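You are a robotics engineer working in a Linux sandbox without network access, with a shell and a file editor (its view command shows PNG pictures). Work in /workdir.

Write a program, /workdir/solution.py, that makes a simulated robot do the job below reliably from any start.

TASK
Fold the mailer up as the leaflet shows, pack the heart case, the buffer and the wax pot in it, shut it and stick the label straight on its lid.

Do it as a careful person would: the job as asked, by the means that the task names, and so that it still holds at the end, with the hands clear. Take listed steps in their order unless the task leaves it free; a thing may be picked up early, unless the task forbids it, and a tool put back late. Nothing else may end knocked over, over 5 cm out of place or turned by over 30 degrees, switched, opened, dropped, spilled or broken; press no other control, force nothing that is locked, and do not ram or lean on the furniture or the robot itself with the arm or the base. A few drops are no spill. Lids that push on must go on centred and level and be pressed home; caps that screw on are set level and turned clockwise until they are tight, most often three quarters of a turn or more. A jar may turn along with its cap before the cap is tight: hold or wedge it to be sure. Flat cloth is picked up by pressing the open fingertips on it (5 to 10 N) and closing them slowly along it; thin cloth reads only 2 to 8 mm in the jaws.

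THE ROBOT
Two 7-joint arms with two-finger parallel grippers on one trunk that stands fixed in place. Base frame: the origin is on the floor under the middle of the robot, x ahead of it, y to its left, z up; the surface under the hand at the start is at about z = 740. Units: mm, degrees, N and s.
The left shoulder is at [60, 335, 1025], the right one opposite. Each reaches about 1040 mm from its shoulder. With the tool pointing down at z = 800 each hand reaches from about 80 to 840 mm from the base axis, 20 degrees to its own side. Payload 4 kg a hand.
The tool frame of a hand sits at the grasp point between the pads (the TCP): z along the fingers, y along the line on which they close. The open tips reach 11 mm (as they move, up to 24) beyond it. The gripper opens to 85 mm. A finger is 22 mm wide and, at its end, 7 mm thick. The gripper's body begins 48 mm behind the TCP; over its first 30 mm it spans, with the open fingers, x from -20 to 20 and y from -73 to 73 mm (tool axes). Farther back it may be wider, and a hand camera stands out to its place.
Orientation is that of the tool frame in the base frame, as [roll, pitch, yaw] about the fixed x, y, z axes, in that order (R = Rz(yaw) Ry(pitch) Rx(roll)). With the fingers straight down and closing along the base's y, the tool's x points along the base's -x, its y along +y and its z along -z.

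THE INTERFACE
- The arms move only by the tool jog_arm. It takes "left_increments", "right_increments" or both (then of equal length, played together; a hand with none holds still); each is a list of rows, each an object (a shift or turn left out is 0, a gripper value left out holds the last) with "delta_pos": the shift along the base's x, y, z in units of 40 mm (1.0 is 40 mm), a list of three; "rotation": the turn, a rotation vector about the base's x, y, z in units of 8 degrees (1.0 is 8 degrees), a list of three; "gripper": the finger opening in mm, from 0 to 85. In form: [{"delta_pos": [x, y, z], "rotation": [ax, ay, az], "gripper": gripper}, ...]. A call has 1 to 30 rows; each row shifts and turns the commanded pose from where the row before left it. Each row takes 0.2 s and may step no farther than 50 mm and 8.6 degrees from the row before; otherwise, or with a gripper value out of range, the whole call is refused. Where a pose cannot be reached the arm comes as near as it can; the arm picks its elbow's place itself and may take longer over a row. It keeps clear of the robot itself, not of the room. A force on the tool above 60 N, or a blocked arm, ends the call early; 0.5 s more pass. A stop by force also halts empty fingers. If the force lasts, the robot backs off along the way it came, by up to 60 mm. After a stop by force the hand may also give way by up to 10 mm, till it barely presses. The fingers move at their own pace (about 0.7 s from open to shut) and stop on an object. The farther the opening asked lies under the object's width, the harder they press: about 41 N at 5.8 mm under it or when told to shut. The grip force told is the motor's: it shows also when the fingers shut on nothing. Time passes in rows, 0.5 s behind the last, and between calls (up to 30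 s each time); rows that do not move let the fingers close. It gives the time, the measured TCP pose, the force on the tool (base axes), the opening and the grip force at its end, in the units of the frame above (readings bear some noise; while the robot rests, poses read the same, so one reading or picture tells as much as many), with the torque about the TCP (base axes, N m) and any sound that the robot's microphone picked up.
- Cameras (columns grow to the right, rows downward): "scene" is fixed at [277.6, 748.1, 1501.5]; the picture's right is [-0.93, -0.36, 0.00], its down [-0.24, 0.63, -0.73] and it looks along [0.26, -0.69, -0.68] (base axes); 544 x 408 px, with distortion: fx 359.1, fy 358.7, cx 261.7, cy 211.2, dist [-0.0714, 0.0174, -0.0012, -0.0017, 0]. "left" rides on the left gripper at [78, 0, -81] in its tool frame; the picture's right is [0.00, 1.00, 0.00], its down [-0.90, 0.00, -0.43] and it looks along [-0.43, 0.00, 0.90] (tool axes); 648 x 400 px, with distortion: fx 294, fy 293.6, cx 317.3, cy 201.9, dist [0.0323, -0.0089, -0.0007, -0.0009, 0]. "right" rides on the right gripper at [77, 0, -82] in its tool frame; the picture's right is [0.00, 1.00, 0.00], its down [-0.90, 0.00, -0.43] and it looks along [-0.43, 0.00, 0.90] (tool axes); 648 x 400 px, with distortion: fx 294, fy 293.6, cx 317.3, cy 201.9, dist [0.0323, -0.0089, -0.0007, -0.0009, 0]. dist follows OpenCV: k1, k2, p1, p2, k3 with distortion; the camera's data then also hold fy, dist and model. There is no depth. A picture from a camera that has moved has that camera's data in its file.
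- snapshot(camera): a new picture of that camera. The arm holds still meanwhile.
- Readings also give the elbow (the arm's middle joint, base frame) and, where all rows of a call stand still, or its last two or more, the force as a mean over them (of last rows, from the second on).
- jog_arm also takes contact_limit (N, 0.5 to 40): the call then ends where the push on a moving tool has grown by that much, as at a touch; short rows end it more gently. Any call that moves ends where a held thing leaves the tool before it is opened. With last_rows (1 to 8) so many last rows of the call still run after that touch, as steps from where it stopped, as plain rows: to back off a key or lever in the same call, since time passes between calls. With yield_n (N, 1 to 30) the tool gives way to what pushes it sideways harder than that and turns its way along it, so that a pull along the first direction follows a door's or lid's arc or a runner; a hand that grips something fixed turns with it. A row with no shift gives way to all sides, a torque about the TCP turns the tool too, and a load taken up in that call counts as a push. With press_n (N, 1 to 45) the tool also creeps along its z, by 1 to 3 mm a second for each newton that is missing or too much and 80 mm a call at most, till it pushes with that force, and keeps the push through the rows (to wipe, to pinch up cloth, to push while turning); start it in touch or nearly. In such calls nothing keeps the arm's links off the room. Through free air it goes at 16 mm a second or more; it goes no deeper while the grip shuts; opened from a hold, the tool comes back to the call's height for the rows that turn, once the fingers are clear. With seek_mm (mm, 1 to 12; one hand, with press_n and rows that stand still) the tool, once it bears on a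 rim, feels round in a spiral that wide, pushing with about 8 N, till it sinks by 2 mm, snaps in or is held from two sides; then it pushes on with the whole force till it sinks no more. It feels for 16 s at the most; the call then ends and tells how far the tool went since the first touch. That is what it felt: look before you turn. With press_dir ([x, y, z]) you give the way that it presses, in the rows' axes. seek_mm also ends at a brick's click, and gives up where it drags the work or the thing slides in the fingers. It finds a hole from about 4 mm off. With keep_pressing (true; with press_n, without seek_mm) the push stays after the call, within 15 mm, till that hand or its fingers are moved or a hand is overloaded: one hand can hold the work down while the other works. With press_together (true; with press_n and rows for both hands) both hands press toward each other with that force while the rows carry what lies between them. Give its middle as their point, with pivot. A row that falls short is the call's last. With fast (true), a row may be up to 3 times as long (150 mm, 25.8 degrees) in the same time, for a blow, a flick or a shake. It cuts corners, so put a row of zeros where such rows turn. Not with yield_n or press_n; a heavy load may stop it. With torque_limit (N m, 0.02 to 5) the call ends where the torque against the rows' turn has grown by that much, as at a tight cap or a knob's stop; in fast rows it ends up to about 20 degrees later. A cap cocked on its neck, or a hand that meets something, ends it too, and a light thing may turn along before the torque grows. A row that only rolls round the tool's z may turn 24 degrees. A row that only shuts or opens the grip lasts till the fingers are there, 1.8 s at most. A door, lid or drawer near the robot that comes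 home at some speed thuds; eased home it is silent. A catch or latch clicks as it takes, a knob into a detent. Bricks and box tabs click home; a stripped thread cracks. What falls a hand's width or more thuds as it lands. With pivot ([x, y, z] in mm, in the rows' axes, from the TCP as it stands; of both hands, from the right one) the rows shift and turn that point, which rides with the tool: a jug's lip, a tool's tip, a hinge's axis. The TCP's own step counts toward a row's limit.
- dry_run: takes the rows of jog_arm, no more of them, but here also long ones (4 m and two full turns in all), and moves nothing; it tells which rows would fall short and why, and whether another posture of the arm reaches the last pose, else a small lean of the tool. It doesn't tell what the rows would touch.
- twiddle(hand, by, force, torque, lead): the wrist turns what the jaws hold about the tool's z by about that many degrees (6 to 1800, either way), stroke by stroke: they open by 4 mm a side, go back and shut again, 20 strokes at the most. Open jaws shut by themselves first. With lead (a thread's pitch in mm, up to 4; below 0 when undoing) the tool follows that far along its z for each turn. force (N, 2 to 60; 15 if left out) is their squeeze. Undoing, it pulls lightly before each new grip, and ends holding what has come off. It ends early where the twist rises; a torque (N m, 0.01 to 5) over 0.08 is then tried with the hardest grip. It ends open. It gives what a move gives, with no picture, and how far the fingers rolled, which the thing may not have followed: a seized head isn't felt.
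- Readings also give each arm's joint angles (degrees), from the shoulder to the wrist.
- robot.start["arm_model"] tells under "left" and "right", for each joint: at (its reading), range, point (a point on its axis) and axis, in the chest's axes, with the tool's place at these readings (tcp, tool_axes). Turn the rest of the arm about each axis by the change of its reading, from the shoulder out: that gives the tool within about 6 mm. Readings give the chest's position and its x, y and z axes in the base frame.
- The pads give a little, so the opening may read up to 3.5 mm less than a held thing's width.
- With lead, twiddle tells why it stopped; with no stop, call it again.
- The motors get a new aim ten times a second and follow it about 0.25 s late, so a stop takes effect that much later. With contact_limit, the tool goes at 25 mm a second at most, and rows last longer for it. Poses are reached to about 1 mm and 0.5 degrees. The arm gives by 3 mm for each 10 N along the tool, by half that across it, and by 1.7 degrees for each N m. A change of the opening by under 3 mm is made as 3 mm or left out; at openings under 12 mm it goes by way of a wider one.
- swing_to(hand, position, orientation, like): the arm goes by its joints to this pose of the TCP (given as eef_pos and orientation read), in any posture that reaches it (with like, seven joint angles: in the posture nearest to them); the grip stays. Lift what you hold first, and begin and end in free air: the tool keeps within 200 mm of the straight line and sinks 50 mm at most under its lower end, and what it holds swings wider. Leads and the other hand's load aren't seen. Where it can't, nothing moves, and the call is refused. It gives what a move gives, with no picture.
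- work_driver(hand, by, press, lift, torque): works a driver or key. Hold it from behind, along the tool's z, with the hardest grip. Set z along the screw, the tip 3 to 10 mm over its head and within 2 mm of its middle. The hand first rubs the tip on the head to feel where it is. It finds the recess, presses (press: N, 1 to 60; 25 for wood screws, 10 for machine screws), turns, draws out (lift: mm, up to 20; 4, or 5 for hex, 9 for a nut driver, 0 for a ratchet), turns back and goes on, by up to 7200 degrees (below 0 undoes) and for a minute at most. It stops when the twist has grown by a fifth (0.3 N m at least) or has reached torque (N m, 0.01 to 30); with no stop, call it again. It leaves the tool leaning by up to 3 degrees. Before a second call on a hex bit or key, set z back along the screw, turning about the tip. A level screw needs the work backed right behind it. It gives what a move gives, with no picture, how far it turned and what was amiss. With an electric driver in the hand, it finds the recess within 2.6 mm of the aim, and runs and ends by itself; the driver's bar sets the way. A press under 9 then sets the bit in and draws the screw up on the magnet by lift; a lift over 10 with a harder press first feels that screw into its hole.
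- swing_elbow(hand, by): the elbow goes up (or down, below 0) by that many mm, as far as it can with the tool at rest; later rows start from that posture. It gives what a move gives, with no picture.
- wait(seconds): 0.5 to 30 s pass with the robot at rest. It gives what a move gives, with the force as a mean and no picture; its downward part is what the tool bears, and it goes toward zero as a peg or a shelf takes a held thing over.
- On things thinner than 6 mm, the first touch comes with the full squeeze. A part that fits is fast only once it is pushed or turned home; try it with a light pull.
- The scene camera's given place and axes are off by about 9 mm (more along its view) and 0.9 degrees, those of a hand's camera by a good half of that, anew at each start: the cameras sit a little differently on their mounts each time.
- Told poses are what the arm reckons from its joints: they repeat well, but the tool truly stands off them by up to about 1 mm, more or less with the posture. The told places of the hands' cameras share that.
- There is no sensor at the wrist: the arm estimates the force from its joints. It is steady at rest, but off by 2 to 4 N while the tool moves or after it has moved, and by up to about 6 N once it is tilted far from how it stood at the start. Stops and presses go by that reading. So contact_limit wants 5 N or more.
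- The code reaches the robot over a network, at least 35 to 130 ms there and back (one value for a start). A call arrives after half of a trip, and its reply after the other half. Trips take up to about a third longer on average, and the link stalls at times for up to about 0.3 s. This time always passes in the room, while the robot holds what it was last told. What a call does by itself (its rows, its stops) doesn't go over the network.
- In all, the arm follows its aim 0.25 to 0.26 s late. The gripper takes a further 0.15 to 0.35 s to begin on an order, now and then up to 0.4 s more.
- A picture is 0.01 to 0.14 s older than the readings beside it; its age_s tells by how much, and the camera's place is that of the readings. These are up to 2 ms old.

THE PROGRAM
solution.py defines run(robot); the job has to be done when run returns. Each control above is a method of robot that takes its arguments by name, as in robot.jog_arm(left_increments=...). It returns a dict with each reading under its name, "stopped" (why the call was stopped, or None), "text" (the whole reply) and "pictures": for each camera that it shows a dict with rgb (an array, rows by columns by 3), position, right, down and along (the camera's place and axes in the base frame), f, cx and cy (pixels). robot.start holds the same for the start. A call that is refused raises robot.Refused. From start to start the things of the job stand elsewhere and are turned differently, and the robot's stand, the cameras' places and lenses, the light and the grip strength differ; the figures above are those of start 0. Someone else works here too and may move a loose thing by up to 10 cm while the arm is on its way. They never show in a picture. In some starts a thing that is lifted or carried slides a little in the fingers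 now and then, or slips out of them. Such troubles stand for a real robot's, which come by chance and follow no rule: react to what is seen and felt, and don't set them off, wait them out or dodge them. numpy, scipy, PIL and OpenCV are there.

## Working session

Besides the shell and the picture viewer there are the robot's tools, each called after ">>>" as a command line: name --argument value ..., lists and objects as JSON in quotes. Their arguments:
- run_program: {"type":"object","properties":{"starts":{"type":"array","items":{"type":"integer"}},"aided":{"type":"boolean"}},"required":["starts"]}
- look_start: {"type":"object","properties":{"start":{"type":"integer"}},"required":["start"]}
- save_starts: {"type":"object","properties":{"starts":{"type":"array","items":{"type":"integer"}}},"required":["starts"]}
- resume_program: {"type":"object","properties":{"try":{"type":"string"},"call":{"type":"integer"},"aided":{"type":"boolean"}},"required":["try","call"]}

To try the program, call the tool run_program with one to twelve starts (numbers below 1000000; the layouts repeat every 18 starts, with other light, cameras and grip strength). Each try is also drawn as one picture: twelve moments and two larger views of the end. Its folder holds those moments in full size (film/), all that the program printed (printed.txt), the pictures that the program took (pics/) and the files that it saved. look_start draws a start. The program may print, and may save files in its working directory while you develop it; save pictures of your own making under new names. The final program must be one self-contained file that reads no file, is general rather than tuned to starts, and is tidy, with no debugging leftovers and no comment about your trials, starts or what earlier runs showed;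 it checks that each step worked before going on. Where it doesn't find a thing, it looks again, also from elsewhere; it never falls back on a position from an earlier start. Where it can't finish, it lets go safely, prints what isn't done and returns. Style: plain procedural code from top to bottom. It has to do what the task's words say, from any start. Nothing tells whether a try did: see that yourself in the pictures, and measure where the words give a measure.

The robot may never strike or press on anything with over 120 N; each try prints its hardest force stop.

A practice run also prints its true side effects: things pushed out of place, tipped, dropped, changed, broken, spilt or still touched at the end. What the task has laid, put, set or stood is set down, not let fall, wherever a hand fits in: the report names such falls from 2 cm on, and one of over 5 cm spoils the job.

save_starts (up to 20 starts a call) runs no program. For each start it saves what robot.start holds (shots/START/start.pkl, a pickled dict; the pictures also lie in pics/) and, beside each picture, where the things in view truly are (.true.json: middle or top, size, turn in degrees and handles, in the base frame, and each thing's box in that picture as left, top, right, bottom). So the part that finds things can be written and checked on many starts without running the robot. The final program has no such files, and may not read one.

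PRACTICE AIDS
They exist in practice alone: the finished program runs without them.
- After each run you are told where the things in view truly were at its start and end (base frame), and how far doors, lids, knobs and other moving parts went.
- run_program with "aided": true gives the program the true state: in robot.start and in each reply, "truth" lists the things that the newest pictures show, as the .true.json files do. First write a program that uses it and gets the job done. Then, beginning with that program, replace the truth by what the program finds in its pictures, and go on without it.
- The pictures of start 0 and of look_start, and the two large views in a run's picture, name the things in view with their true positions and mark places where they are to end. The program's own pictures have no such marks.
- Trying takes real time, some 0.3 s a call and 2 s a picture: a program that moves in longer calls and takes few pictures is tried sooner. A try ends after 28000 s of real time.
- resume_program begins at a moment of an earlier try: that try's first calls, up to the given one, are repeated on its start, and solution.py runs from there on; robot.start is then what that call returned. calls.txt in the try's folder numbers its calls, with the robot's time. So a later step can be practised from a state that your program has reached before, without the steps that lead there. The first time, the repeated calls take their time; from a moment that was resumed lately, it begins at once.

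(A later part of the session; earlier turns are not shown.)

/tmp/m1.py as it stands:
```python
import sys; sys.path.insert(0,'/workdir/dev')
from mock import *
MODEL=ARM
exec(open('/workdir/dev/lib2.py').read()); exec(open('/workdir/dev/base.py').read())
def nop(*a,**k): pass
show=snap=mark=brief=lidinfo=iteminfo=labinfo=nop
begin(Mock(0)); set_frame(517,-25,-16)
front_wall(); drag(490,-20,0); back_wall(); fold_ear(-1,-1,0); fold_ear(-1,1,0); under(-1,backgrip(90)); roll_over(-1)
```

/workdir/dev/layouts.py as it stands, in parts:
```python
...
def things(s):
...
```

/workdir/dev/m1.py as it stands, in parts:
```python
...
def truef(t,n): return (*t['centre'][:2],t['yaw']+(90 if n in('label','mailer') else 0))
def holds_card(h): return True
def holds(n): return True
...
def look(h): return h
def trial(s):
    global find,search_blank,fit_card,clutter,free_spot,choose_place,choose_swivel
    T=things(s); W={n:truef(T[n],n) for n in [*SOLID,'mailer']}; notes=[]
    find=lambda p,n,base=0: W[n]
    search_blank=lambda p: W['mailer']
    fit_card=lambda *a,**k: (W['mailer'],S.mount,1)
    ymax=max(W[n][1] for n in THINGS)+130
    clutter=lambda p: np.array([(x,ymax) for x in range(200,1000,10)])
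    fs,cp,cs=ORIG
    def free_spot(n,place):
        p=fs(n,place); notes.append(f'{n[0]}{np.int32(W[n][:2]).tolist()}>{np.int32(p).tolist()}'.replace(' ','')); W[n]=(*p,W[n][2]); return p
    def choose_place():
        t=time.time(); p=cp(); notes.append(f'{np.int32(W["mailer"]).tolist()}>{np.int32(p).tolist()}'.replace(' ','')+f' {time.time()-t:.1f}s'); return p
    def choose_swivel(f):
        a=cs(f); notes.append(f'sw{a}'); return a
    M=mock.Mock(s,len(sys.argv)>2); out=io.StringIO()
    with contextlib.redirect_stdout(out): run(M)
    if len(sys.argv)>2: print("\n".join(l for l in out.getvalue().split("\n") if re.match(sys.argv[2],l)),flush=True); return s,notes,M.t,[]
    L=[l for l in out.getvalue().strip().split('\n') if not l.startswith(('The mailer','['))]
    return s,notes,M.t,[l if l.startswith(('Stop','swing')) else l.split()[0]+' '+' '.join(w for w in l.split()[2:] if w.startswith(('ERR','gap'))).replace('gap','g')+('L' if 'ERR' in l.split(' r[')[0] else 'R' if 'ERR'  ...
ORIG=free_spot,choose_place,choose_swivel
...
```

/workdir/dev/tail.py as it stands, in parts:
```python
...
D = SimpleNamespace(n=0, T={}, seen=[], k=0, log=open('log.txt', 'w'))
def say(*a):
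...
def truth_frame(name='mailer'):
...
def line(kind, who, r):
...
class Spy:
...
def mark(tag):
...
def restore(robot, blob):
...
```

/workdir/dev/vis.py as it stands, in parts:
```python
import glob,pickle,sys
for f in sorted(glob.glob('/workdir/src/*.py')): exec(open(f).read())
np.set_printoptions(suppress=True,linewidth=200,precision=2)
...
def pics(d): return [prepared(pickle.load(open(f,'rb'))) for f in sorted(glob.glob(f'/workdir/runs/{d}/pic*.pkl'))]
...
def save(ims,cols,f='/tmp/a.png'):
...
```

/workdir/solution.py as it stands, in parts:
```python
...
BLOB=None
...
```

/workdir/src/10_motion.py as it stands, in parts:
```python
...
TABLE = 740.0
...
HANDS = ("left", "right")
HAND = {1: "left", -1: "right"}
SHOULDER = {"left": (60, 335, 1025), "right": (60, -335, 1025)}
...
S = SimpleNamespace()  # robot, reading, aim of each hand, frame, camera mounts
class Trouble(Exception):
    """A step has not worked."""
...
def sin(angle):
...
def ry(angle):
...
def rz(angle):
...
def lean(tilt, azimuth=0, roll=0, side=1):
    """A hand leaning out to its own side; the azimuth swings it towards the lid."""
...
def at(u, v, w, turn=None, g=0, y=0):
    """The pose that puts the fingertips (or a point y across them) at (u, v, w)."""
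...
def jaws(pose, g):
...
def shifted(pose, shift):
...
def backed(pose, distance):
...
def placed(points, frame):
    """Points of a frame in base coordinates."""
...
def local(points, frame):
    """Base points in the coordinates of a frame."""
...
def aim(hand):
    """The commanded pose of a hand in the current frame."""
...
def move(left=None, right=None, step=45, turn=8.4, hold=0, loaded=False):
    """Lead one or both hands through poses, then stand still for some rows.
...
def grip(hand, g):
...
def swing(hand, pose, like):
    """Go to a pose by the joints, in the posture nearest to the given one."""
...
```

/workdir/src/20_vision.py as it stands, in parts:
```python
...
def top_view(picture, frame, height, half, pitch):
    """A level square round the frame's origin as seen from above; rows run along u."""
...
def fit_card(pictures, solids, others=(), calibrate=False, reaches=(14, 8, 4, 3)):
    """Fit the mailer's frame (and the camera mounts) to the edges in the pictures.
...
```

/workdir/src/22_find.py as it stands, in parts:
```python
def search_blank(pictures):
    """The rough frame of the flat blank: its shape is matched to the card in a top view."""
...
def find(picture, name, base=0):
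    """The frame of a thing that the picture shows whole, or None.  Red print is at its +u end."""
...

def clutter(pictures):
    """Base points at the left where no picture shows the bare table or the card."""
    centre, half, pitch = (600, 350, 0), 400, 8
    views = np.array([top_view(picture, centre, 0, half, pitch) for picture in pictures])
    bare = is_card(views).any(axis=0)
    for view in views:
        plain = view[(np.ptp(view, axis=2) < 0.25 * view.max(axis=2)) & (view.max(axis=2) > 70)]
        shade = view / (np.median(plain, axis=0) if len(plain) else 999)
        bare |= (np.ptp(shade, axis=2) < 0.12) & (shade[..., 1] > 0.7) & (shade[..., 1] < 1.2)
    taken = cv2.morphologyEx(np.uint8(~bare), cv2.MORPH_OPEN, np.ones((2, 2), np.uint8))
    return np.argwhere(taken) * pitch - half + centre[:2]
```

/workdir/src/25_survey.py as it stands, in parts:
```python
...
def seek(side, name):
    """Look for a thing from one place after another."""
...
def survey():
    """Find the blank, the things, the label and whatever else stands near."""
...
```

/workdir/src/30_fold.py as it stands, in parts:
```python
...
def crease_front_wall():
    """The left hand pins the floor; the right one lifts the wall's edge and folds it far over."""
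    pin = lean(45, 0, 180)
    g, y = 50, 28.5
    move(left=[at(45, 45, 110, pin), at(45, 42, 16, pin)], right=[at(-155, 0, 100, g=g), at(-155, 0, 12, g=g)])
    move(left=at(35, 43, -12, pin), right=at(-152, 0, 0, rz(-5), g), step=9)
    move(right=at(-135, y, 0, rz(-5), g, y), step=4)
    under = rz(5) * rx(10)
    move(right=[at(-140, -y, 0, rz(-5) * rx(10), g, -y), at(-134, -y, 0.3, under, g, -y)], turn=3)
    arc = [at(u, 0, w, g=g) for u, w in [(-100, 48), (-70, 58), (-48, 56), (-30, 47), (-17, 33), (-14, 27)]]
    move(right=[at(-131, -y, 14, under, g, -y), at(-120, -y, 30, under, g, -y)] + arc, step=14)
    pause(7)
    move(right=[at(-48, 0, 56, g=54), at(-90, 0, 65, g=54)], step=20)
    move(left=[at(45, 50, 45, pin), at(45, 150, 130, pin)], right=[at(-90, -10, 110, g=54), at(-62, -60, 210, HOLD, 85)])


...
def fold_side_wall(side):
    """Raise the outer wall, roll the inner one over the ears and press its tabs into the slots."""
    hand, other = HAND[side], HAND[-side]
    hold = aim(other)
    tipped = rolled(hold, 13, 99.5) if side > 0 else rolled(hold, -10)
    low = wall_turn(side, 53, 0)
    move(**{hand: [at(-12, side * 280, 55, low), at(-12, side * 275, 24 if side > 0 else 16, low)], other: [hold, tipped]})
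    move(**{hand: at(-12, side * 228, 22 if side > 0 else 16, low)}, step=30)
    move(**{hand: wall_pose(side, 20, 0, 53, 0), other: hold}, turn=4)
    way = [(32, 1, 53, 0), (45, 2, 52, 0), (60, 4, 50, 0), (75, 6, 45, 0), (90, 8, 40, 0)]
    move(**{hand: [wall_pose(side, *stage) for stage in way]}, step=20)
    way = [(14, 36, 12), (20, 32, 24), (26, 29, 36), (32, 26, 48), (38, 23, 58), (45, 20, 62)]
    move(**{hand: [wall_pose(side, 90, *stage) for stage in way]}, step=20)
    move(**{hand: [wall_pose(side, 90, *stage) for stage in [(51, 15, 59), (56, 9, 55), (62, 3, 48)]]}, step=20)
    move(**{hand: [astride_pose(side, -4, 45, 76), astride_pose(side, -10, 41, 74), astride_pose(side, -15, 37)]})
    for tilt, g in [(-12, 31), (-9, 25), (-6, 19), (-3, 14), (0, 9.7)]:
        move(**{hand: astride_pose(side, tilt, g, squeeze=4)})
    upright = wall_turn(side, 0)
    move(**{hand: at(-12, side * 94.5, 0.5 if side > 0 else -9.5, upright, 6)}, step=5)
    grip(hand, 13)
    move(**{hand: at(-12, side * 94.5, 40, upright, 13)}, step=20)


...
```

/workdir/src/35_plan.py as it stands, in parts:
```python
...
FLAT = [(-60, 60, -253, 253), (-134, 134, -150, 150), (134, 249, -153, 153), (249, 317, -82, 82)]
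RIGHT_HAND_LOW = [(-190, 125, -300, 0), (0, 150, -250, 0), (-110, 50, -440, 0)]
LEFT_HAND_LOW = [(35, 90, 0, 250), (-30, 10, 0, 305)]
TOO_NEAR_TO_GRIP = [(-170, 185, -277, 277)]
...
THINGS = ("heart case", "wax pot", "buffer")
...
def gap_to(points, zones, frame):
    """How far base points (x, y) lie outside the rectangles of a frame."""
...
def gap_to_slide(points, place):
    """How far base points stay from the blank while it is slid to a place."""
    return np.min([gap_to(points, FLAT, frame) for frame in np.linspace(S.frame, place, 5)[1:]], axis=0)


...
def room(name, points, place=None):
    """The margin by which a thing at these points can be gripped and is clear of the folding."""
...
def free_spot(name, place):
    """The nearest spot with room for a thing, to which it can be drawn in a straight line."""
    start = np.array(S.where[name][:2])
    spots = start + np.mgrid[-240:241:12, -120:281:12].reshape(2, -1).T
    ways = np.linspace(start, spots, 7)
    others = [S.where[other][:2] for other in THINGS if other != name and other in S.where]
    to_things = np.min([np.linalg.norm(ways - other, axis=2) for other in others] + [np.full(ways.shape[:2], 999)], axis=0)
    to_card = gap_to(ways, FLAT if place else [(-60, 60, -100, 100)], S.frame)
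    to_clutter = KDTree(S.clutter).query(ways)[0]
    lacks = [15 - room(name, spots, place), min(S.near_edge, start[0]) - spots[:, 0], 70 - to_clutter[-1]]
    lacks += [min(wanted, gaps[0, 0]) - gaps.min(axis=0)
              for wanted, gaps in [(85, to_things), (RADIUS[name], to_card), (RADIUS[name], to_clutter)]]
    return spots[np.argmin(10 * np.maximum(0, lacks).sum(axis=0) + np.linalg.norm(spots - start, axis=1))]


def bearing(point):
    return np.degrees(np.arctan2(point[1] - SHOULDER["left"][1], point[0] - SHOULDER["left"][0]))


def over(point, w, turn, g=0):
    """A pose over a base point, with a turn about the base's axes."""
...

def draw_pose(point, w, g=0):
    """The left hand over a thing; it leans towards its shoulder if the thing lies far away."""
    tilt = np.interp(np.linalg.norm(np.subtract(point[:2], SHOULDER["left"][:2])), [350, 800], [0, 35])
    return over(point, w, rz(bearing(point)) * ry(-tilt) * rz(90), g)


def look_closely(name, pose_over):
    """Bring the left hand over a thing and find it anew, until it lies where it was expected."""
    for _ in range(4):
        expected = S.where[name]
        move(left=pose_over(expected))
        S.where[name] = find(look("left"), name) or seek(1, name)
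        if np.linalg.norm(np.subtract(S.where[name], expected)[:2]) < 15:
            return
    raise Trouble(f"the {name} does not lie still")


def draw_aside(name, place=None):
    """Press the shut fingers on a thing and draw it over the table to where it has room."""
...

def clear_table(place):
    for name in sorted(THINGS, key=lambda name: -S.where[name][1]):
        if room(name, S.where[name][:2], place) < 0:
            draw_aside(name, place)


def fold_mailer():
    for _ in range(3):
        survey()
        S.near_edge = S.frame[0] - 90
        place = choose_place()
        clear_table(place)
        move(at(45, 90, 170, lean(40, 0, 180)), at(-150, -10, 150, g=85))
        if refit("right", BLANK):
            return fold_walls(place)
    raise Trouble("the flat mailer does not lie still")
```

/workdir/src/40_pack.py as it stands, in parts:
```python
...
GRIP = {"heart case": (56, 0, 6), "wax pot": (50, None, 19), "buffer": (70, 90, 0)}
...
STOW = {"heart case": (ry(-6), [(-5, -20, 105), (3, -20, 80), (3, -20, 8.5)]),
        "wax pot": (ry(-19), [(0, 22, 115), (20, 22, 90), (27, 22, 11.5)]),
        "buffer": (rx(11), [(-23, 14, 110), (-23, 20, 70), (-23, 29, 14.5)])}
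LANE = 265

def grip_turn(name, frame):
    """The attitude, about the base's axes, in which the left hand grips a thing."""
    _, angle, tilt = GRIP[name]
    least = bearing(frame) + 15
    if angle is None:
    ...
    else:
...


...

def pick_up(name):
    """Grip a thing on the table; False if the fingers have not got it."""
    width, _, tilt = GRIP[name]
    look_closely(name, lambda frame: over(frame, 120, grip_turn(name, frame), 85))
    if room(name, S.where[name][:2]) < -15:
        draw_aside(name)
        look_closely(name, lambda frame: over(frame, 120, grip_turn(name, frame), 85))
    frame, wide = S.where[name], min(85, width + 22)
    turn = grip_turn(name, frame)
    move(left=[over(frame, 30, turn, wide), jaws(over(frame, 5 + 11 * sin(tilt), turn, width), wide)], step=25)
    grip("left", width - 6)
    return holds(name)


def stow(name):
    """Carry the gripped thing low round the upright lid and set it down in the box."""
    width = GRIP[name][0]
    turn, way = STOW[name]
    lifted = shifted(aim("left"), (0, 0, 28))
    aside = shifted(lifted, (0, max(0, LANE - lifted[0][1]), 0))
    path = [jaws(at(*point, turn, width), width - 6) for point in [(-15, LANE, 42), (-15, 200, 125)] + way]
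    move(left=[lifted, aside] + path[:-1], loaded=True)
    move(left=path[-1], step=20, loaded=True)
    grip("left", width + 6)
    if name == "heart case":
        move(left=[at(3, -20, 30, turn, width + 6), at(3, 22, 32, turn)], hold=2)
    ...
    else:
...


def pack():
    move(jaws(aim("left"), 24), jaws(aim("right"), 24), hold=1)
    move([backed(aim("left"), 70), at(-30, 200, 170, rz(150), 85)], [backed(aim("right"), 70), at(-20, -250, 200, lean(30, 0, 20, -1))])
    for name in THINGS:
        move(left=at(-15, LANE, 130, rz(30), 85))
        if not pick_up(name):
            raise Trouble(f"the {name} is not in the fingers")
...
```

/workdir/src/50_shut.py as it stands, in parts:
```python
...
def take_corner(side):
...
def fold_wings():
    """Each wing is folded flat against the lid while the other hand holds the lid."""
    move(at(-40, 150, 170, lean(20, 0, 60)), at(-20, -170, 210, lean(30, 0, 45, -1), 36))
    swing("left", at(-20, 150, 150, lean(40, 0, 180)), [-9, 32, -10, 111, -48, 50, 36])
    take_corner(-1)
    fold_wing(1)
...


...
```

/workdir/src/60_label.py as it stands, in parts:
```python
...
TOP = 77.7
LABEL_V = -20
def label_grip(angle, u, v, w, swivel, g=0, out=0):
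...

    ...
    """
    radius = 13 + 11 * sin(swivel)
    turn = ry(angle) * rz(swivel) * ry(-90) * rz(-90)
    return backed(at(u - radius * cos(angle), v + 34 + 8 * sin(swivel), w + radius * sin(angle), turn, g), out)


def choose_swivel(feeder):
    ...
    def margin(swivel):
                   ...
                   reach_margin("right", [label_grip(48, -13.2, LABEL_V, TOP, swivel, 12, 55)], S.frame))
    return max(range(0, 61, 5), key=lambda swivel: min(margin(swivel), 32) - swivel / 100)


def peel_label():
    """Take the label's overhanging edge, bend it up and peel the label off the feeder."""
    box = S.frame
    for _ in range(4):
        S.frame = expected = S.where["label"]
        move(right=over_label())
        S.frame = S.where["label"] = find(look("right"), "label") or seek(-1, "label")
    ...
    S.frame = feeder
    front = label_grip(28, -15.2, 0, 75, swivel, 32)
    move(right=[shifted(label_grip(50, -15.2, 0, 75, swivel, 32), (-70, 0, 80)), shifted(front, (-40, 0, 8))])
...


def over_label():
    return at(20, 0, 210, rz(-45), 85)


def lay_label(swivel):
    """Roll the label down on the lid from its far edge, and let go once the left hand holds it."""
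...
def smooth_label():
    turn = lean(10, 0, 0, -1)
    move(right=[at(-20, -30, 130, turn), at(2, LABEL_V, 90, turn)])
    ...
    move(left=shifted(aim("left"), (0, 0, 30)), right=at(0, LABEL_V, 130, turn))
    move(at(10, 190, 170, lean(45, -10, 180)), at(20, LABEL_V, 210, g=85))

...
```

```bash
cd /workdir; python - <<'E'
import re
def sub(f,a,b,n=1):
    s=open('/workdir/src/'+f).read(); assert s.count(a)>=1,(f,a); open('/workdir/src/'+f,'w').write(s.replace(a,b))
sub('35_plan.py','''        move(at(45, 90, 170, lean(40, 0, 180)), at(-150, -10, 150, g=85))
''','''        move(at(40, 150, 210, lean(20, 0, 150)), at(-150, -10, 150, g=85))
        swing("left", at(45, 120, 200, lean(30, 0, 180)), [0, 45, -15, 90, 10, 50, -30])
''')
sub('35_plan.py','LEFT_HAND_LOW = [(35, 90, 0, 250), (-30, 10, 0, 305)]','LEFT_HAND_LOW = [(35, 90, 0, 250)]')
sub('30_fold.py','24 if side > 0 else 16','32 if side > 0 else 16')
sub('30_fold.py','22 if side > 0 else 16','30 if side > 0 else 16')
sub('35_plan.py','''def bearing(point):
    return np.degrees(np.arctan2(point[1] - SHOULDER["left"][1], point[0] - SHOULDER["left"][0]))
''','''def polar(point, side=1):
    """The distance and the bearing of a base point from a shoulder."""
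    dx, dy = np.subtract(point[:2], SHOULDER[HAND[side]][:2])
    return np.hypot(dx, dy), np.degrees(np.arctan2(dy, dx))
''')
sub('35_plan.py','''def draw_pose(point, w, g=0):
    """The left hand over a thing; it leans towards its shoulder if the thing lies far away."""
    tilt = np.interp(np.linalg.norm(np.subtract(point[:2], SHOULDER["left"][:2])), [350, 800], [0, 35])
    return over(point, w, rz(bearing(point)) * ry(-tilt) * rz(90), g)
''','''def reaching(point, w, g=0, side=1, roll=90):
    """A hand over a base point; it leans towards its shoulder if the point lies far away."""
    distance, bearing = polar(point, side)
    return over(point, w, rz(bearing) * ry(-np.interp(distance, [350, 800], [0, 35])) * rz(roll * side), g)
''')
sub('35_plan.py','draw_pose','reaching')
sub('35_plan.py','''    for name in sorted(THINGS, key=lambda name: -S.where[name][1]):
        if room(name, S.where[name][:2], place) < 0:
            draw_aside(name, place)
''','''    """Draw aside the things that are in the way, the easiest one first."""
    for _ in range(6):
        cramped = [name for name in THINGS if room(name, S.where[name][:2], place) < 0]
        if not cramped:
            return
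        draw_aside(min(cramped, key=lambda name: free_spot(name, place)[1]), place)
    raise Trouble("there is no room to fold the mailer")
''')
sub('35_plan.py','''    return spots[np.argmin(10 * np.maximum(0, lacks).sum(axis=0) + np.linalg.norm(spots - start, axis=1))]
''','''    lack = np.maximum(0, lacks).sum(axis=0)
    best = np.argmin(10 * lack + np.linalg.norm(spots - start, axis=1))
    return spots[best], lack[best]
''')
sub('35_plan.py','''"""The nearest spot with room for a thing, to which it can be drawn in a straight line."""''','''"""The nearest spot with room for a thing and a straight way to it, and what it lacks of that."""''')
s=open('/workdir/src/35_plan.py').read(); a=s.index('    for _ in range(4):\n        look_closely(name, lambda'); b=s.index('def clear_table')
s=s[:a]+'''    look_closely(name, lambda frame: backed(reaching(frame, height, 85), 130))
    start, (spot, _) = S.where[name], free_spot(name, place)
    move(left=[reaching(start, height + 25), reaching(start, height + 8)], hold=1)
    move(left=[reaching(start, height - 5), reaching(spot, height - 5), reaching(spot, height + 8)], step=12)
    S.where[name] = (*spot, start[2])
    look_closely(name, lambda frame: backed(reaching(frame, height, 85), 130))


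'''+s[b:]
open('/workdir/src/35_plan.py','w').write(s)
sub('40_pack.py','bearing(frame) + 15','polar(frame)[1] + 15')
sub('60_label.py','range(0, 61, 5), key=lambda swivel: min(margin(swivel), 32) - swivel / 100','range(-30, 61, 5), key=lambda swivel: min(margin(swivel), 32) - abs(swivel) / 100')
sub('60_label.py','13 + 11 * sin(swivel)','13 + 11 * abs(sin(swivel))')
sub('60_label.py','v + 34 + 8 * sin(swivel)','v + 34 + 8 * sin(max(0, swivel))')
sub('60_label.py','move(right=over_label())','move(right=backed(reaching(expected, 75, 85, -1, 45), 135))')
sub('60_label.py','''def over_label():
    return at(20, 0, 210, rz(-45), 85)


''','')
sub('60_label.py','turn = lean(10, 0, 0, -1)','turn = ry(-15) * lean(10, 0, 0, -1)')
sub('60_label.py','at(20, LABEL_V, 210, g=85))','backed(reaching(S.frame, TOP, 85, -1, 10), 135))')
s=open('/workdir/dev/m1.py').read()
s=s.replace("p=fs(n,place); notes.append(","p,lack=fs(n,place)\n        if sys._getframe(1).f_code.co_name!='draw_aside': return p,lack\n        notes.append(f'!{lack:.0f}'*int(lack>0)+").replace("W[n][2]); return p\n","W[n][2]); return p,lack\n")
s=s.replace("    return s,notes,M.t,[l if","    for k,h in enumerate(HANDS):\n        fl=[w for w,st in M.hist if st[h][3][5]<-12]\n        if fl: notes.append(f'flip{h[0]}@{fl[0]}')\n    return s,notes,M.t,[l if")
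s=s.replace("+f' {time.time()-t:.1f}s'","")
open('/workdir/dev/m1.py','w').write(s)
E
time python dev/m1.py "range(18)"
```

```text
0 [517,-25,-16]>[517,-9,4] sw0 flipr@peel_label:38 t338 ok
1 [547,-30,-9]>[502,56,0] h[464,273]>[512,381] b[754,204]>[730,276] sw0 flipr@peel_label:38 t364 
    6: pick_up:36 ERR18 g504/204L; pick_up:37 ERR21 g504/200L; stow:48 ERR4 g196/164L; look_closely:105 ERR348 g396/178L; pick_up:36 ERR437 g453/145L; pick_up:37 ERR486 g467/129L
2 [528,-87,-35]>[483,17,-4] w[576,238]>[708,238] sw-15 t350 
    1: crease_front_wall:37 ERR4 g91/193L
3 [551,-88,-8]>[506,-22,0] !3h[825,155]>[729,395] sw0 flipr@peel_label:38 t349 ok
4 [432,4,-2]>[432,4,0] b[780,267]>[732,279] sw-15 t348 ok
5 [488,28,22]>[443,30,0] sw0 flipl@crease_front_wall:29 t341 
    4: look_closely:105 ERR49 g399/167L; pick_up:36 ERR59 g393/199L; pick_up:37 ERR59 g393/228L; stow:48 ERR57 g196/139L
6 [562,-5,-8]>[517,30,4] !0w[479,242]>[479,326] sw0 flipr@peel_label:38 t344 ok
7 [548,-105,19]>[503,-35,4] w[762,273]>[726,273] !16b[800,144]>[728,180] sw0 t355 ok
8 [560,-95,10]>[515,-9,4] sw0 t336 ok
9 [501,-23,-11]>[456,4,-4] sw-10 t336 ok
10 [537,-95,-8]>[492,-48,4] !2b[710,83]>[710,179] sw0 t351 ok
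11 [575,139,4]>[530,121,8] b[457,309]>[457,525] sw0 t353 ok
12 [462,100,-25]>[432,108,0] sw25 flipr@fold_ears:86 t343 ok
13 [501,104,-13]>[456,108,-4] h[423,348]>[411,444] sw15 flipr@fold_ears:86 t344 ok
14 [467,4,-34]>[437,108,4] !3w[527,344]>[527,404] !18h[407,350]>[383,410] !18h[383,410]>[383,410] !18h[383,410]>[383,410] !18h[383,410]>[383,410] !18h[383,410]>[383,410] t49 
    1: Stopped, because there is no room to fold the mailer. Not done: fold the mailer, pack it, shut it, label it.
15 [562,-40,1]>[517,-22,0] !6w[674,163]>[722,175] sw0 flipr@peel_label:38 t349 ok
16 [539,-30,17]>[524,17,4] !1b[605,214]>[725,250] sw0 flipr@peel_label:38 t344 ok
17 [481,145,-20]>[451,147,4] w[467,424]>[467,460] sw0 flipl@stow:48 t349 ok
real	1m8.119s
user	1m57.203s
sys	0m0.293s
```

```bash
cd /workdir; cat > dev/ed.py <<'E'
def sub(f,a,b):
    s=open('/workdir/src/'+f).read(); assert s.count(a)>=1,(f,a); open('/workdir/src/'+f,'w').write(s.replace(a,b))
def cut(f,a,b,new):
    s=open('/workdir/src/'+f).read(); i=s.index(a); j=s.index(b,i+1) if b else len(s); open('/workdir/src/'+f,'w').write(s[:i]+new+s[j:])
E
python - <<'E'
exec(open('/workdir/dev/ed.py').read())
cut('35_plan.py','def look_closely','def clear_table','''def look_closely(name, side=1, roll=90):
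    """Bring a hand over a thing and find it anew, until it lies where it was expected."""
    for _ in range(4):
        expected = S.where[name]
        move(**{HAND[side]: backed(reaching(expected, SOLID[name][:, 2].max(), 85, side, roll), 130)})
        S.where[name] = find(look(HAND[side]), name) or seek(side, name)
        if np.linalg.norm(np.subtract(S.where[name], expected)[:2]) < 25:
            return
    raise Trouble(f"the {name} does not lie still")


def draw_aside(name, place=None):
    """Press the shut fingers on a thing and draw it over the table to where it has room."""
    height = SOLID[name][:, 2].max()
    start, (spot, _) = S.where[name], free_spot(name, place)
    move(left=[reaching(start, height + 25), reaching(start, height + 8)], hold=1)
    move(left=[reaching(start, height - 5), reaching(spot, height - 5), reaching(spot, height + 8)], step=12)
    S.where[name] = (*spot, start[2])
    look_closely(name)


''')
cut('35_plan.py','    for _ in range(6):\n        cramped','def fold_mailer','''    for _ in range(6):
        cramped = [name for name in THINGS if room(name, S.where[name][:2], place) < 0]
        if not cramped:
            return
        name = min(cramped, key=lambda name: free_spot(name, place)[1])
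        look_closely(name)
        draw_aside(name, place)


''')
sub('35_plan.py','[15 - room(','[12 - room(')
sub('35_plan.py','70 - to_clutter[-1]','65 - to_clutter[-1]')
cut('40_pack.py','def grip_turn','def holds','''def grip_angle(name):
    """The angle, in the mailer's frame, at which the left hand grips a thing."""
    distance, bearing = polar(S.where[name])
    least = bearing + 15
    if name == "wax pot":
        return least + np.interp(distance, [380, 480], [80, 10]) - S.frame[2]
    return least + (S.where[name][2] + GRIP[name][1] - least) % 180 - S.frame[2]


''')
cut('40_pack.py','def pick_up','    move(left=path[-1]','''def pick_up(name):
    """Grip a thing on the table; False if the fingers have not got it."""
    width, _, tilt = GRIP[name]
    look_closely(name)
    if room(name, S.where[name][:2]) < -15:
        draw_aside(name)
    turn, wide = rz(grip_angle(name)) * ry(-tilt), min(85, width + 22)
    u, v, _ = local((*S.where[name][:2], TABLE), S.frame)
    move(left=at(u, v, 90, turn, wide))
    move(left=[at(u, v, 30, turn, wide), jaws(at(u, v, 5 + 11 * sin(tilt), turn, width), wide)], step=25)
    grip("left", width - 6)
    return holds(name)


def stow(name):
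    """Carry the gripped thing low round the upright lid and set it down in the box."""
    width = GRIP[name][0]
    turn, way = STOW[name]
    lifted = shifted(aim("left"), (0, 0, 28))
    aside = shifted(lifted, (0, max(0, LANE - lifted[0][1]), 0))
    u, v, _ = aside[0]
    halfway = jaws(at(u / 2, (v + LANE) / 2, 38, rz(grip_angle(name) / 2) * turn, width), width - 6)
    path = [halfway] + [jaws(at(*point, turn, width), width - 6) for point in [(-15, LANE, 42), (-15, 200, 125)] + way]
    move(left=[lifted, aside] + path[:-1], loaded=True)
''')
sub('40_pack.py','''    move([backed(aim("left"), 70), at(-30, 200, 170, rz(150), 85)], [backed(aim("right"), 70), at(-20, -250, 200, lean(30, 0, 20, -1))])
    for name in THINGS:
        move(left=at(-15, LANE, 130, rz(30), 85))
''','''    high = at(-30, 200, 320, rz(140), 85)
    move([backed(aim("left"), 70), high], [backed(aim("right"), 70), at(-20, -250, 200, lean(30, 0, 20, -1))])
    swing("left", at(-30, LANE, 320, rz(90), 85), [0, 15, -20, 90, 5, 75, 80])
    for name in THINGS:
        move(left=at(-15, LANE, 140, rz(80), 85))
''')
cut('50_shut.py','    move(at(-40, 150, 170','    take_corner(-1)','''    ready = at(-50, 170, 180, lean(40, 0, 180))
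    move([at(-40, 120, 170, lean(20, 0, 90)), ready], at(-20, -170, 210, lean(30, 0, 45, -1), 36))
    swing("left", ready, [-9, 32, -10, 111, -48, 50, 36])
''')
cut('60_label.py','    box = S.frame\n','    front = label_grip','''    look_closely("label", -1, 45)
    swivel = choose_swivel(S.where["label"])
    box, S.frame = S.frame, S.where["label"]
''')
sub('30_fold.py','at(45, 150, 130, pin)]','at(45, 130, 120, pin)]')
E
cat > /tmp/v.py <<'E'
exec(open('/workdir/dev/f1.py').read().split("if __name__")[0])
ims=[]
for s in (12,14,17):
    P=pics(f'067_start{s}'); S.mount={h:np.zeros(6) for h in HANDS}
    S.frame=search_blank(P[:2]); S.frame,S.mount,sh=fit_card(P,BLANK,calibrate=True)
    survey_blank=lambda:P; T=things(s); seek=lambda side,n: truef(T[n],n)
    survey(); S.near_edge=S.frame[0]-90; place=choose_place()
    im=np.uint8(top_view(P[0],(600,200,0),0,420,2)); px=lambda p:(int((p[1]-200+420)/2),int((p[0]-600+420)/2))
    for c in S.clutter: cv2.circle(im,px(c),1,(255,0,0),-1)
    for so in BLANK: cv2.polylines(im,[cv2.convexHull(np.int32([px(p) for p in placed(so,place)]))],True,(0,0,255))
    for _ in range(6):
        cr=[n for n in THINGS if room(n,S.where[n][:2],place)<0]
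        if not cr: break
        n=min(cr,key=lambda n:free_spot(n,place)[1]); sp,l=free_spot(n,place); print(s,np.round(place),n,np.round(S.where[n][:2]),sp,l)
        cv2.arrowedLine(im,px(S.where[n]),px(sp),(255,255,0),2); S.where[n]=(*sp,0)
    ims.append(im[::-1,::-1])
save(ims,3)
E
python /tmp/v.py; time python dev/m1.py "range(18)"
```

```text
14 [453. 108.   4.] wax pot [527. 343.] [539.36 403.44] 0.33132608319311885
14 [453. 108.   4.] heart case [407. 349.] [634.67 337.45] 25.97565086636709
14 [453. 108.   4.] buffer [326. 167.] [349.96 406.85] 30.51028775057361
17 [451. 147.   4.] wax pot [467. 422.] [478.52 446.42] 0.7181720533687894
0 [517,-25,-16]>[517,-9,4] sw0 flipr@peel_label:31 t349 ok
1 [547,-30,-9]>[502,56,0] h[464,273]>[512,381] b[754,204]>[730,276] sw0 flipr@peel_label:31 t372 ok
2 [528,-87,-35]>[483,17,-4] w[576,238]>[696,238] sw-15 t359 ok
3 [551,-88,-8]>[506,-22,0] !3h[825,155]>[729,395] sw0 flipr@peel_label:31 t358 ok
4 [432,4,-2]>[432,4,0] b[780,267]>[732,267] sw-15 flipl@stow:48 t356 ok
5 [488,28,22]>[443,30,0] sw0 flipl@crease_front_wall:29 t350 ok
6 [562,-5,-8]>[517,30,4] w[479,242]>[479,326] sw0 flipr@peel_label:31 t353 ok
7 [548,-105,19]>[503,-35,4] w[762,273]>[726,273] !13b[800,144]>[728,180] sw0 t365 ok
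8 [560,-95,10]>[515,-9,4] sw0 t346 ok
9 [501,-23,-11]>[456,4,-4] sw-10 t345 ok
10 [537,-95,-8]>[492,-48,4] b[710,83]>[710,179] sw0 t360 ok
11 [575,139,4]>[530,121,8] !7b[457,309]>[457,429] sw0 t359 ok
12 [462,100,-25]>[432,108,0] sw25 flipl@stow:48 flipr@fold_ears:86 t351 ok
13 [501,104,-13]>[456,108,-4] h[423,348]>[423,444] sw15 flipr@fold_ears:86 t354 ok
14 [467,4,-34]>[437,108,4] w[527,344]>[527,404] !10h[407,350]>[383,422] !39b[324,171]>[324,351] !39b[324,351]>[324,351] !39b[324,351]>[324,351] !39b[324,351]>[324,351] b[324,351]>[360,399] sw35 flipl@stow:48 flipr@lay_label:47 t393 ok
15 [562,-40,1]>[517,-22,0] !3w[674,163]>[722,175] sw0 flipr@peel_label:31 t357 ok
16 [539,-30,17]>[524,17,4] b[605,214]>[725,250] sw0 flipr@peel_label:31 t356 ok
17 [481,145,-20]>[451,147,4] !0w[467,424]>[479,448] sw0 flipl@stow:48 t358 ok
real	1m5.597s
user	2m1.548s
sys	0m0.235s
```

View /tmp/a.png

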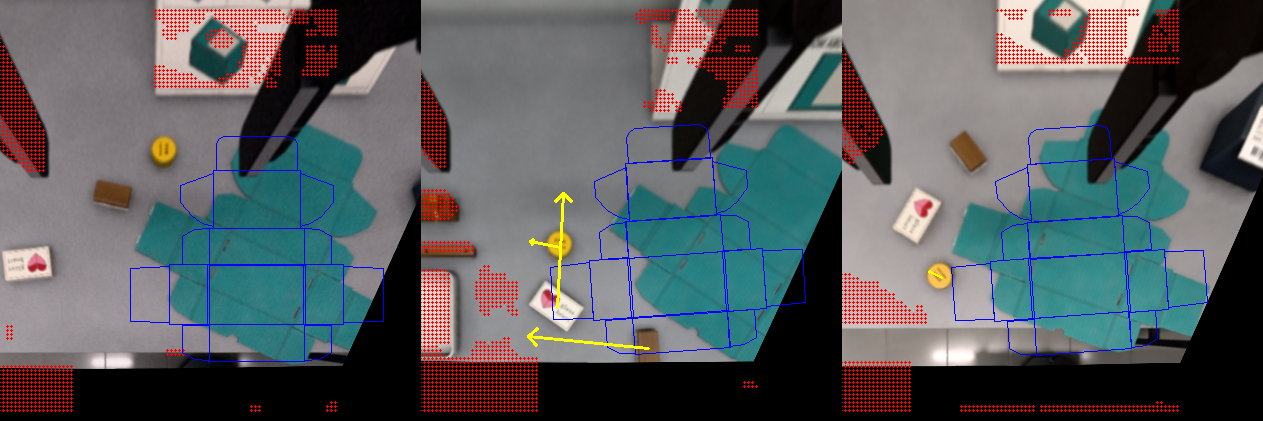

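```bash
cd /workdir; python - <<'E'
exec(open('/workdir/dev/ed.py').read())
sub('22_find.py','(shade[..., 1] > 0.7) & (shade[..., 1] < 1.2)','(shade[..., 1] > 0.65) & (shade[..., 1] < 1.35)')
sub('25_survey.py','clutter(pictures)','clutter(pictures[::2])')
sub('35_plan.py','RIGHT_HAND_LOW = ','SLIDING = FLAT[:1] + [(-62, 134, -150, 150)] + FLAT[2:]\nRIGHT_HAND_LOW = ')
sub('35_plan.py','gap_to(points, FLAT, frame) for frame','gap_to(points, SLIDING, frame) for frame')
E
cat > dev/t2.py <<'E'
def marked(name):
    f=globals()[name]
    def g(*a,**k):
        D.k+=1; mark(f'{name}{D.k}'); return f(*a,**k)
    globals()[name]=g
    for i,(n,s) in enumerate(STEPS):
        if s is f: STEPS[i]=(n,g)
for _n in 'draw_aside fold_walls raise_back_wall fold_side_wall change_sides pack pick_up shut_lid crease_tuck_flap stick_label lay_label'.split(): marked(_n)
def told(name):
    f=globals()[name]
    def g(*a,**k):
        r=f(*a,**k)
        if name=='fit_card': say('   fit',np.round(r[0],1),f'{r[2]:.2f}',truth_frame() if 'mailer' in D.T else '')
        elif name=='find':
            t=D.T.get(a[1])
            if r or sys._getframe(1).f_code.co_name!='<genexpr>': say('   find',a[1],r and np.round(r,1),t and (t['centre'],t['yaw'],t['tilt']))
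        else: say('  ',name,np.round(r,1))
        return r
    globals()[name]=g
for _n in 'fit_card find choose_place choose_swivel'.split(): told(_n)
_run=run
def run(robot):
    robot=Spy(robot)
    if BLOB: restore(robot,BLOB); rest()
    else: _run(robot)
E
python dev/build.py dev/t2.py
```

```text
(no output)
```

>>> run_program --starts '[0,10]' --aided true

```text
start 0: the program ran to its end; ended at 383 s after 184 calls; force stops 0; side effects: none; picture: runs/068_start0/film.png
truly, at the start (base frame, mm): mailer middle [517.0, -25.0, 741.0], turned -106.0 degrees; heart case middle [440.0, 416.0, 748.0], turned 170.0 degrees; mailer inside top [520.0, -26.0, 743.0], turned -106.0 degrees; buffer middle [646.0, 325.0, 748.0], turned 115.0 degrees; wax pot middle [730.0, 192.0, 748.0], turned 25.0 degrees; label middle [691.0, -386.0, 815.0], turned -65.0 degrees; mailer right outer wall middle [478.0, -155.0, 741.0], turned to -0.0 degrees (shut 90.0, open 0.0); mailer right wall top middle [467.0, -194.0, 741.0], turned to 0.0 degrees (shut 90.0, open 0.0); mailer right back ear middle [573.0, -168.0, 741.0], turned to 0.0 degrees (shut 90.0, open 0.0); mailer right inner wall middle [455.0, -233.0, 741.0], turned to 0.0 degrees (shut 90.0, open 0.0); mailer right front ear middle [391.0, -114.0, 741.0], turned to -0.0 degrees (shut 90.0, open 0.0); mailer back wall middle [609.0, -52.0, 741.0], turned to -0.0 degrees (shut 90.0, open 0.0); mailer right lid wing middle [667.0, -189.0, 741.0], turned to 0.0 degrees (shut 90.0, open 0.0); mailer left front ear middle [460.0, 119.0, 741.0], turned to -0.0 degrees (shut 90.0, open 0.0); mailer front wall middle [424.0, 2.0, 741.0], turned to -0.0 degrees (shut 90.0, open 0.0); mailer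 lid middle [700.0, -79.0, 741.0], turned to -0.0 degrees (shut 90.0, open 0.0)
truly, at the end (base frame, mm): mailer middle [516.0, -16.0, 741.0], turned -86.0 degrees; heart case middle [525.0, -64.0, 751.0], turned 6.0 degrees; mailer inside top [520.0, -16.0, 743.0], turned -86.0 degrees; buffer middle [493.0, 12.0, 751.0], turned 94.0 degrees; wax pot middle [543.0, 7.0, 751.0], turned 16.0 degrees; label middle [521.0, -33.0, 816.0], turned -85.0 degrees; mailer lid middle [516.0, -16.0, 814.0], turned to 91.5 degrees (shut 90.0, open 0.0); mailer left wall top middle [508.0, 79.0, 816.0], turned to 92.4 degrees (shut 90.0, open 0.0); mailer right wall top middle [523.0, -111.0, 816.0], turned to 93.2 degrees (shut 90.0, open 0.0); mailer right lid wing middle [523.0, -86.0, 792.0], turned to 126.0 degrees (shut 90.0, open 0.0); mailer front wall middle [457.0, -21.0, 779.0], turned to 89.4 degrees (shut 90.0, open 0.0); mailer tuck flap middle [460.0, -20.0, 778.0], turned to 88.2 degrees (shut 90.0, open 0.0); mailer left outer wall middle [508.0, 82.0, 779.0], turned to 89.6 degrees (shut 90.0, open 0.0); mailer left inner wall middle [509.0, 75.0, 779.0], turned to 87.0 degrees (shut 90.0, open 0.0); mailer left lid wing middle [511.0, 66.0, 787.0], turned to 99.8 degrees (shut 90.0, open 0.0); mailer left front ear middle [476.0, 76.0, 778.0], turned to 89.5 degrees (shut 90.0, open 0.0)
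truly, parts that move: mailer right outer wall turns from 90 (shut) to 0 (open) degrees: -0 at the start, -0 to 90.4 on the way, 89.7 at the end; mailer right wall top turns from 90 (shut) to 0 (open) degrees: 0 at the start, -0.2 to 94.5 on the way, 93.2 at the end; mailer right back ear turns from 90 (shut) to 0 (open) degrees: 0 at the start, -1.1 to 156.7 on the way, 89.5 at the end; mailer right inner wall turns from 90 (shut) to 0 (open) degrees: 0 at the start, 0 to 111.1 on the way, 86.2 at the end; mailer right front ear turns from 90 (shut) to 0 (open) degrees: -0 at the start, -32.8 to 151.4 on the way, 89.5 at the end; mailer back wall turns from 90 (shut) to 0 (open) degrees: -0 at the start, -0 to 91 on the way, 90.8 at the end; mailer right lid wing turns from 90 (shut) to 0 (open) degrees: 0 at the start, 0 to 172 on the way, 126 at the end; mailer left front ear turns from 90 (shut) to 0 (open) degrees: -0 at the start, -32.8 to 158.1 on the way, 89.5 at the end
[  1.1806591  -19.49975372   0.        ]
The mailer is folded, packed, shut and labelled.

start 10: the program ran to its end; ended at 197 s after 98 calls; force stops 0; side effects: none; picture: runs/068_start10/film.png
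truly, at the start (base frame, mm): mailer middle [537.0, -95.0, 741.0], turned -98.0 degrees; heart case middle [672.0, 281.0, 748.0], turned -176.0 degrees; mailer inside top [541.0, -96.0, 743.0], turned -98.0 degrees; buffer middle [710.0, 83.0, 748.0], turned -168.0 degrees; wax pot middle [555.0, 263.0, 748.0], turned 35.0 degrees; label middle [731.0, -433.0, 815.0], turned -106.0 degrees; mailer left inner wall middle [567.0, 120.0, 741.0], turned to 0.0 degrees (shut 90.0, open 0.0); mailer right wall top middle [512.0, -270.0, 741.0], turned to 0.0 degrees (shut 90.0, open 0.0); mailer right outer wall middle [518.0, -230.0, 741.0], turned to -0.0 degrees (shut 90.0, open 0.0); mailer right inner wall middle [507.0, -310.0, 741.0], turned to 0.0 degrees (shut 90.0, open 0.0); mailer right front ear middle [426.0, -202.0, 741.0], turned to -0.0 degrees (shut 90.0, open 0.0); mailer left wall top middle [561.0, 80.0, 741.0], turned to 0.0 degrees (shut 90.0, open 0.0); mailer left front ear middle [459.0, 38.0, 741.0], turned to -0.0 degrees (shut 90.0, open 0.0); mailer right back ear middle [614.0, -229.0, 741.0], turned to 0.0 degrees (shut 90.0, open 0.0); mailer left outer wall middle [556.0, 40.0, 741.0], turned to -0.0 degrees (shut 90.0, open 0.0); mailer front wall middle [441.0, -82.0, 741.0], turned to -0.0 degrees (shut 90.0, open 0.0)
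truly, at the end (base frame, mm): mailer middle [490.0, -50.0, 741.0], turned -85.0 degrees; heart case middle [765.0, 308.0, 748.0], turned -173.0 degrees; mailer inside top [494.0, -50.0, 743.0], turned -85.0 degrees; buffer middle [698.0, 179.0, 748.0], turned -160.0 degrees; wax pot middle [555.0, 263.0, 748.0], turned 35.0 degrees; label middle [731.0, -433.0, 815.0], turned -106.0 degrees; mailer right lid wing middle [558.0, -160.0, 874.0], turned to 1.2 degrees (shut 90.0, open 0.0); mailer right wall top middle [497.0, -145.0, 817.0], turned to 74.2 degrees (shut 90.0, open 0.0); mailer right outer wall middle [498.0, -148.0, 779.0], turned to 89.8 degrees (shut 90.0, open 0.0); brass hook middle [727.0, 515.0, 774.0], turned -90.0 degrees; mailer right inner wall middle [497.0, -141.0, 781.0], turned to 105.0 degrees (shut 90.0, open 0.0); oak cross bar middle [665.0, 550.0, 748.0], turned -90.0 degrees; mailer left lid wing middle [540.0, 70.0, 874.0], turned to 0.1 degrees (shut 90.0, open 0.0); mailer tuck flap middle [550.0, -45.0, 965.0], turned to 0.0 degrees (shut 90.0, open 0.0); mailer left back ear middle [514.0, 48.0, 778.0], turned to 89.5 degrees (shut 90.0, open 0.0); mailer lid middle [549.0, -45.0, 874.0], turned to -0.1 degrees (shut 90.0, open 0.0)
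truly, parts that move: mailer left inner wall turns from 90 (shut) to 0 (open) degrees: 0 at the start, 0 to 110.8 on the way, 95.5 at the end; mailer right wall top turns from 90 (shut) to 0 (open) degrees: 0 at the start, -0.2 to 86.5 on the way, 74.2 at the end; mailer right outer wall turns from 90 (shut) to 0 (open) degrees: -0 at the start, -0 to 90.3 on the way, 89.8 at the end; mailer right inner wall turns from 90 (shut) to 0 (open) degrees: 0 at the start, 0 to 111 on the way, 105 at the end; mailer right front ear turns from 90 (shut) to 0 (open) degrees: -0 at the start, -39.1 to 150 on the way, 89.6 at the end; mailer left wall top turns from 90 (shut) to 0 (open) degrees: 0 at the start, 0 to 99.5 on the way, 83.9 at the end; mailer left front ear turns from 90 (shut) to 0 (open) degrees: -0 at the start, -39.1 to 158 on the way, 89.5 at the end; mailer right back ear turns from 90 (shut) to 0 (open) degrees: 0 at the start, -1.1 to 155 on the way, 89.6 at the end
Stopped, because the heart case is not in the fingers. Not done: pack it, shut it, label it.
```

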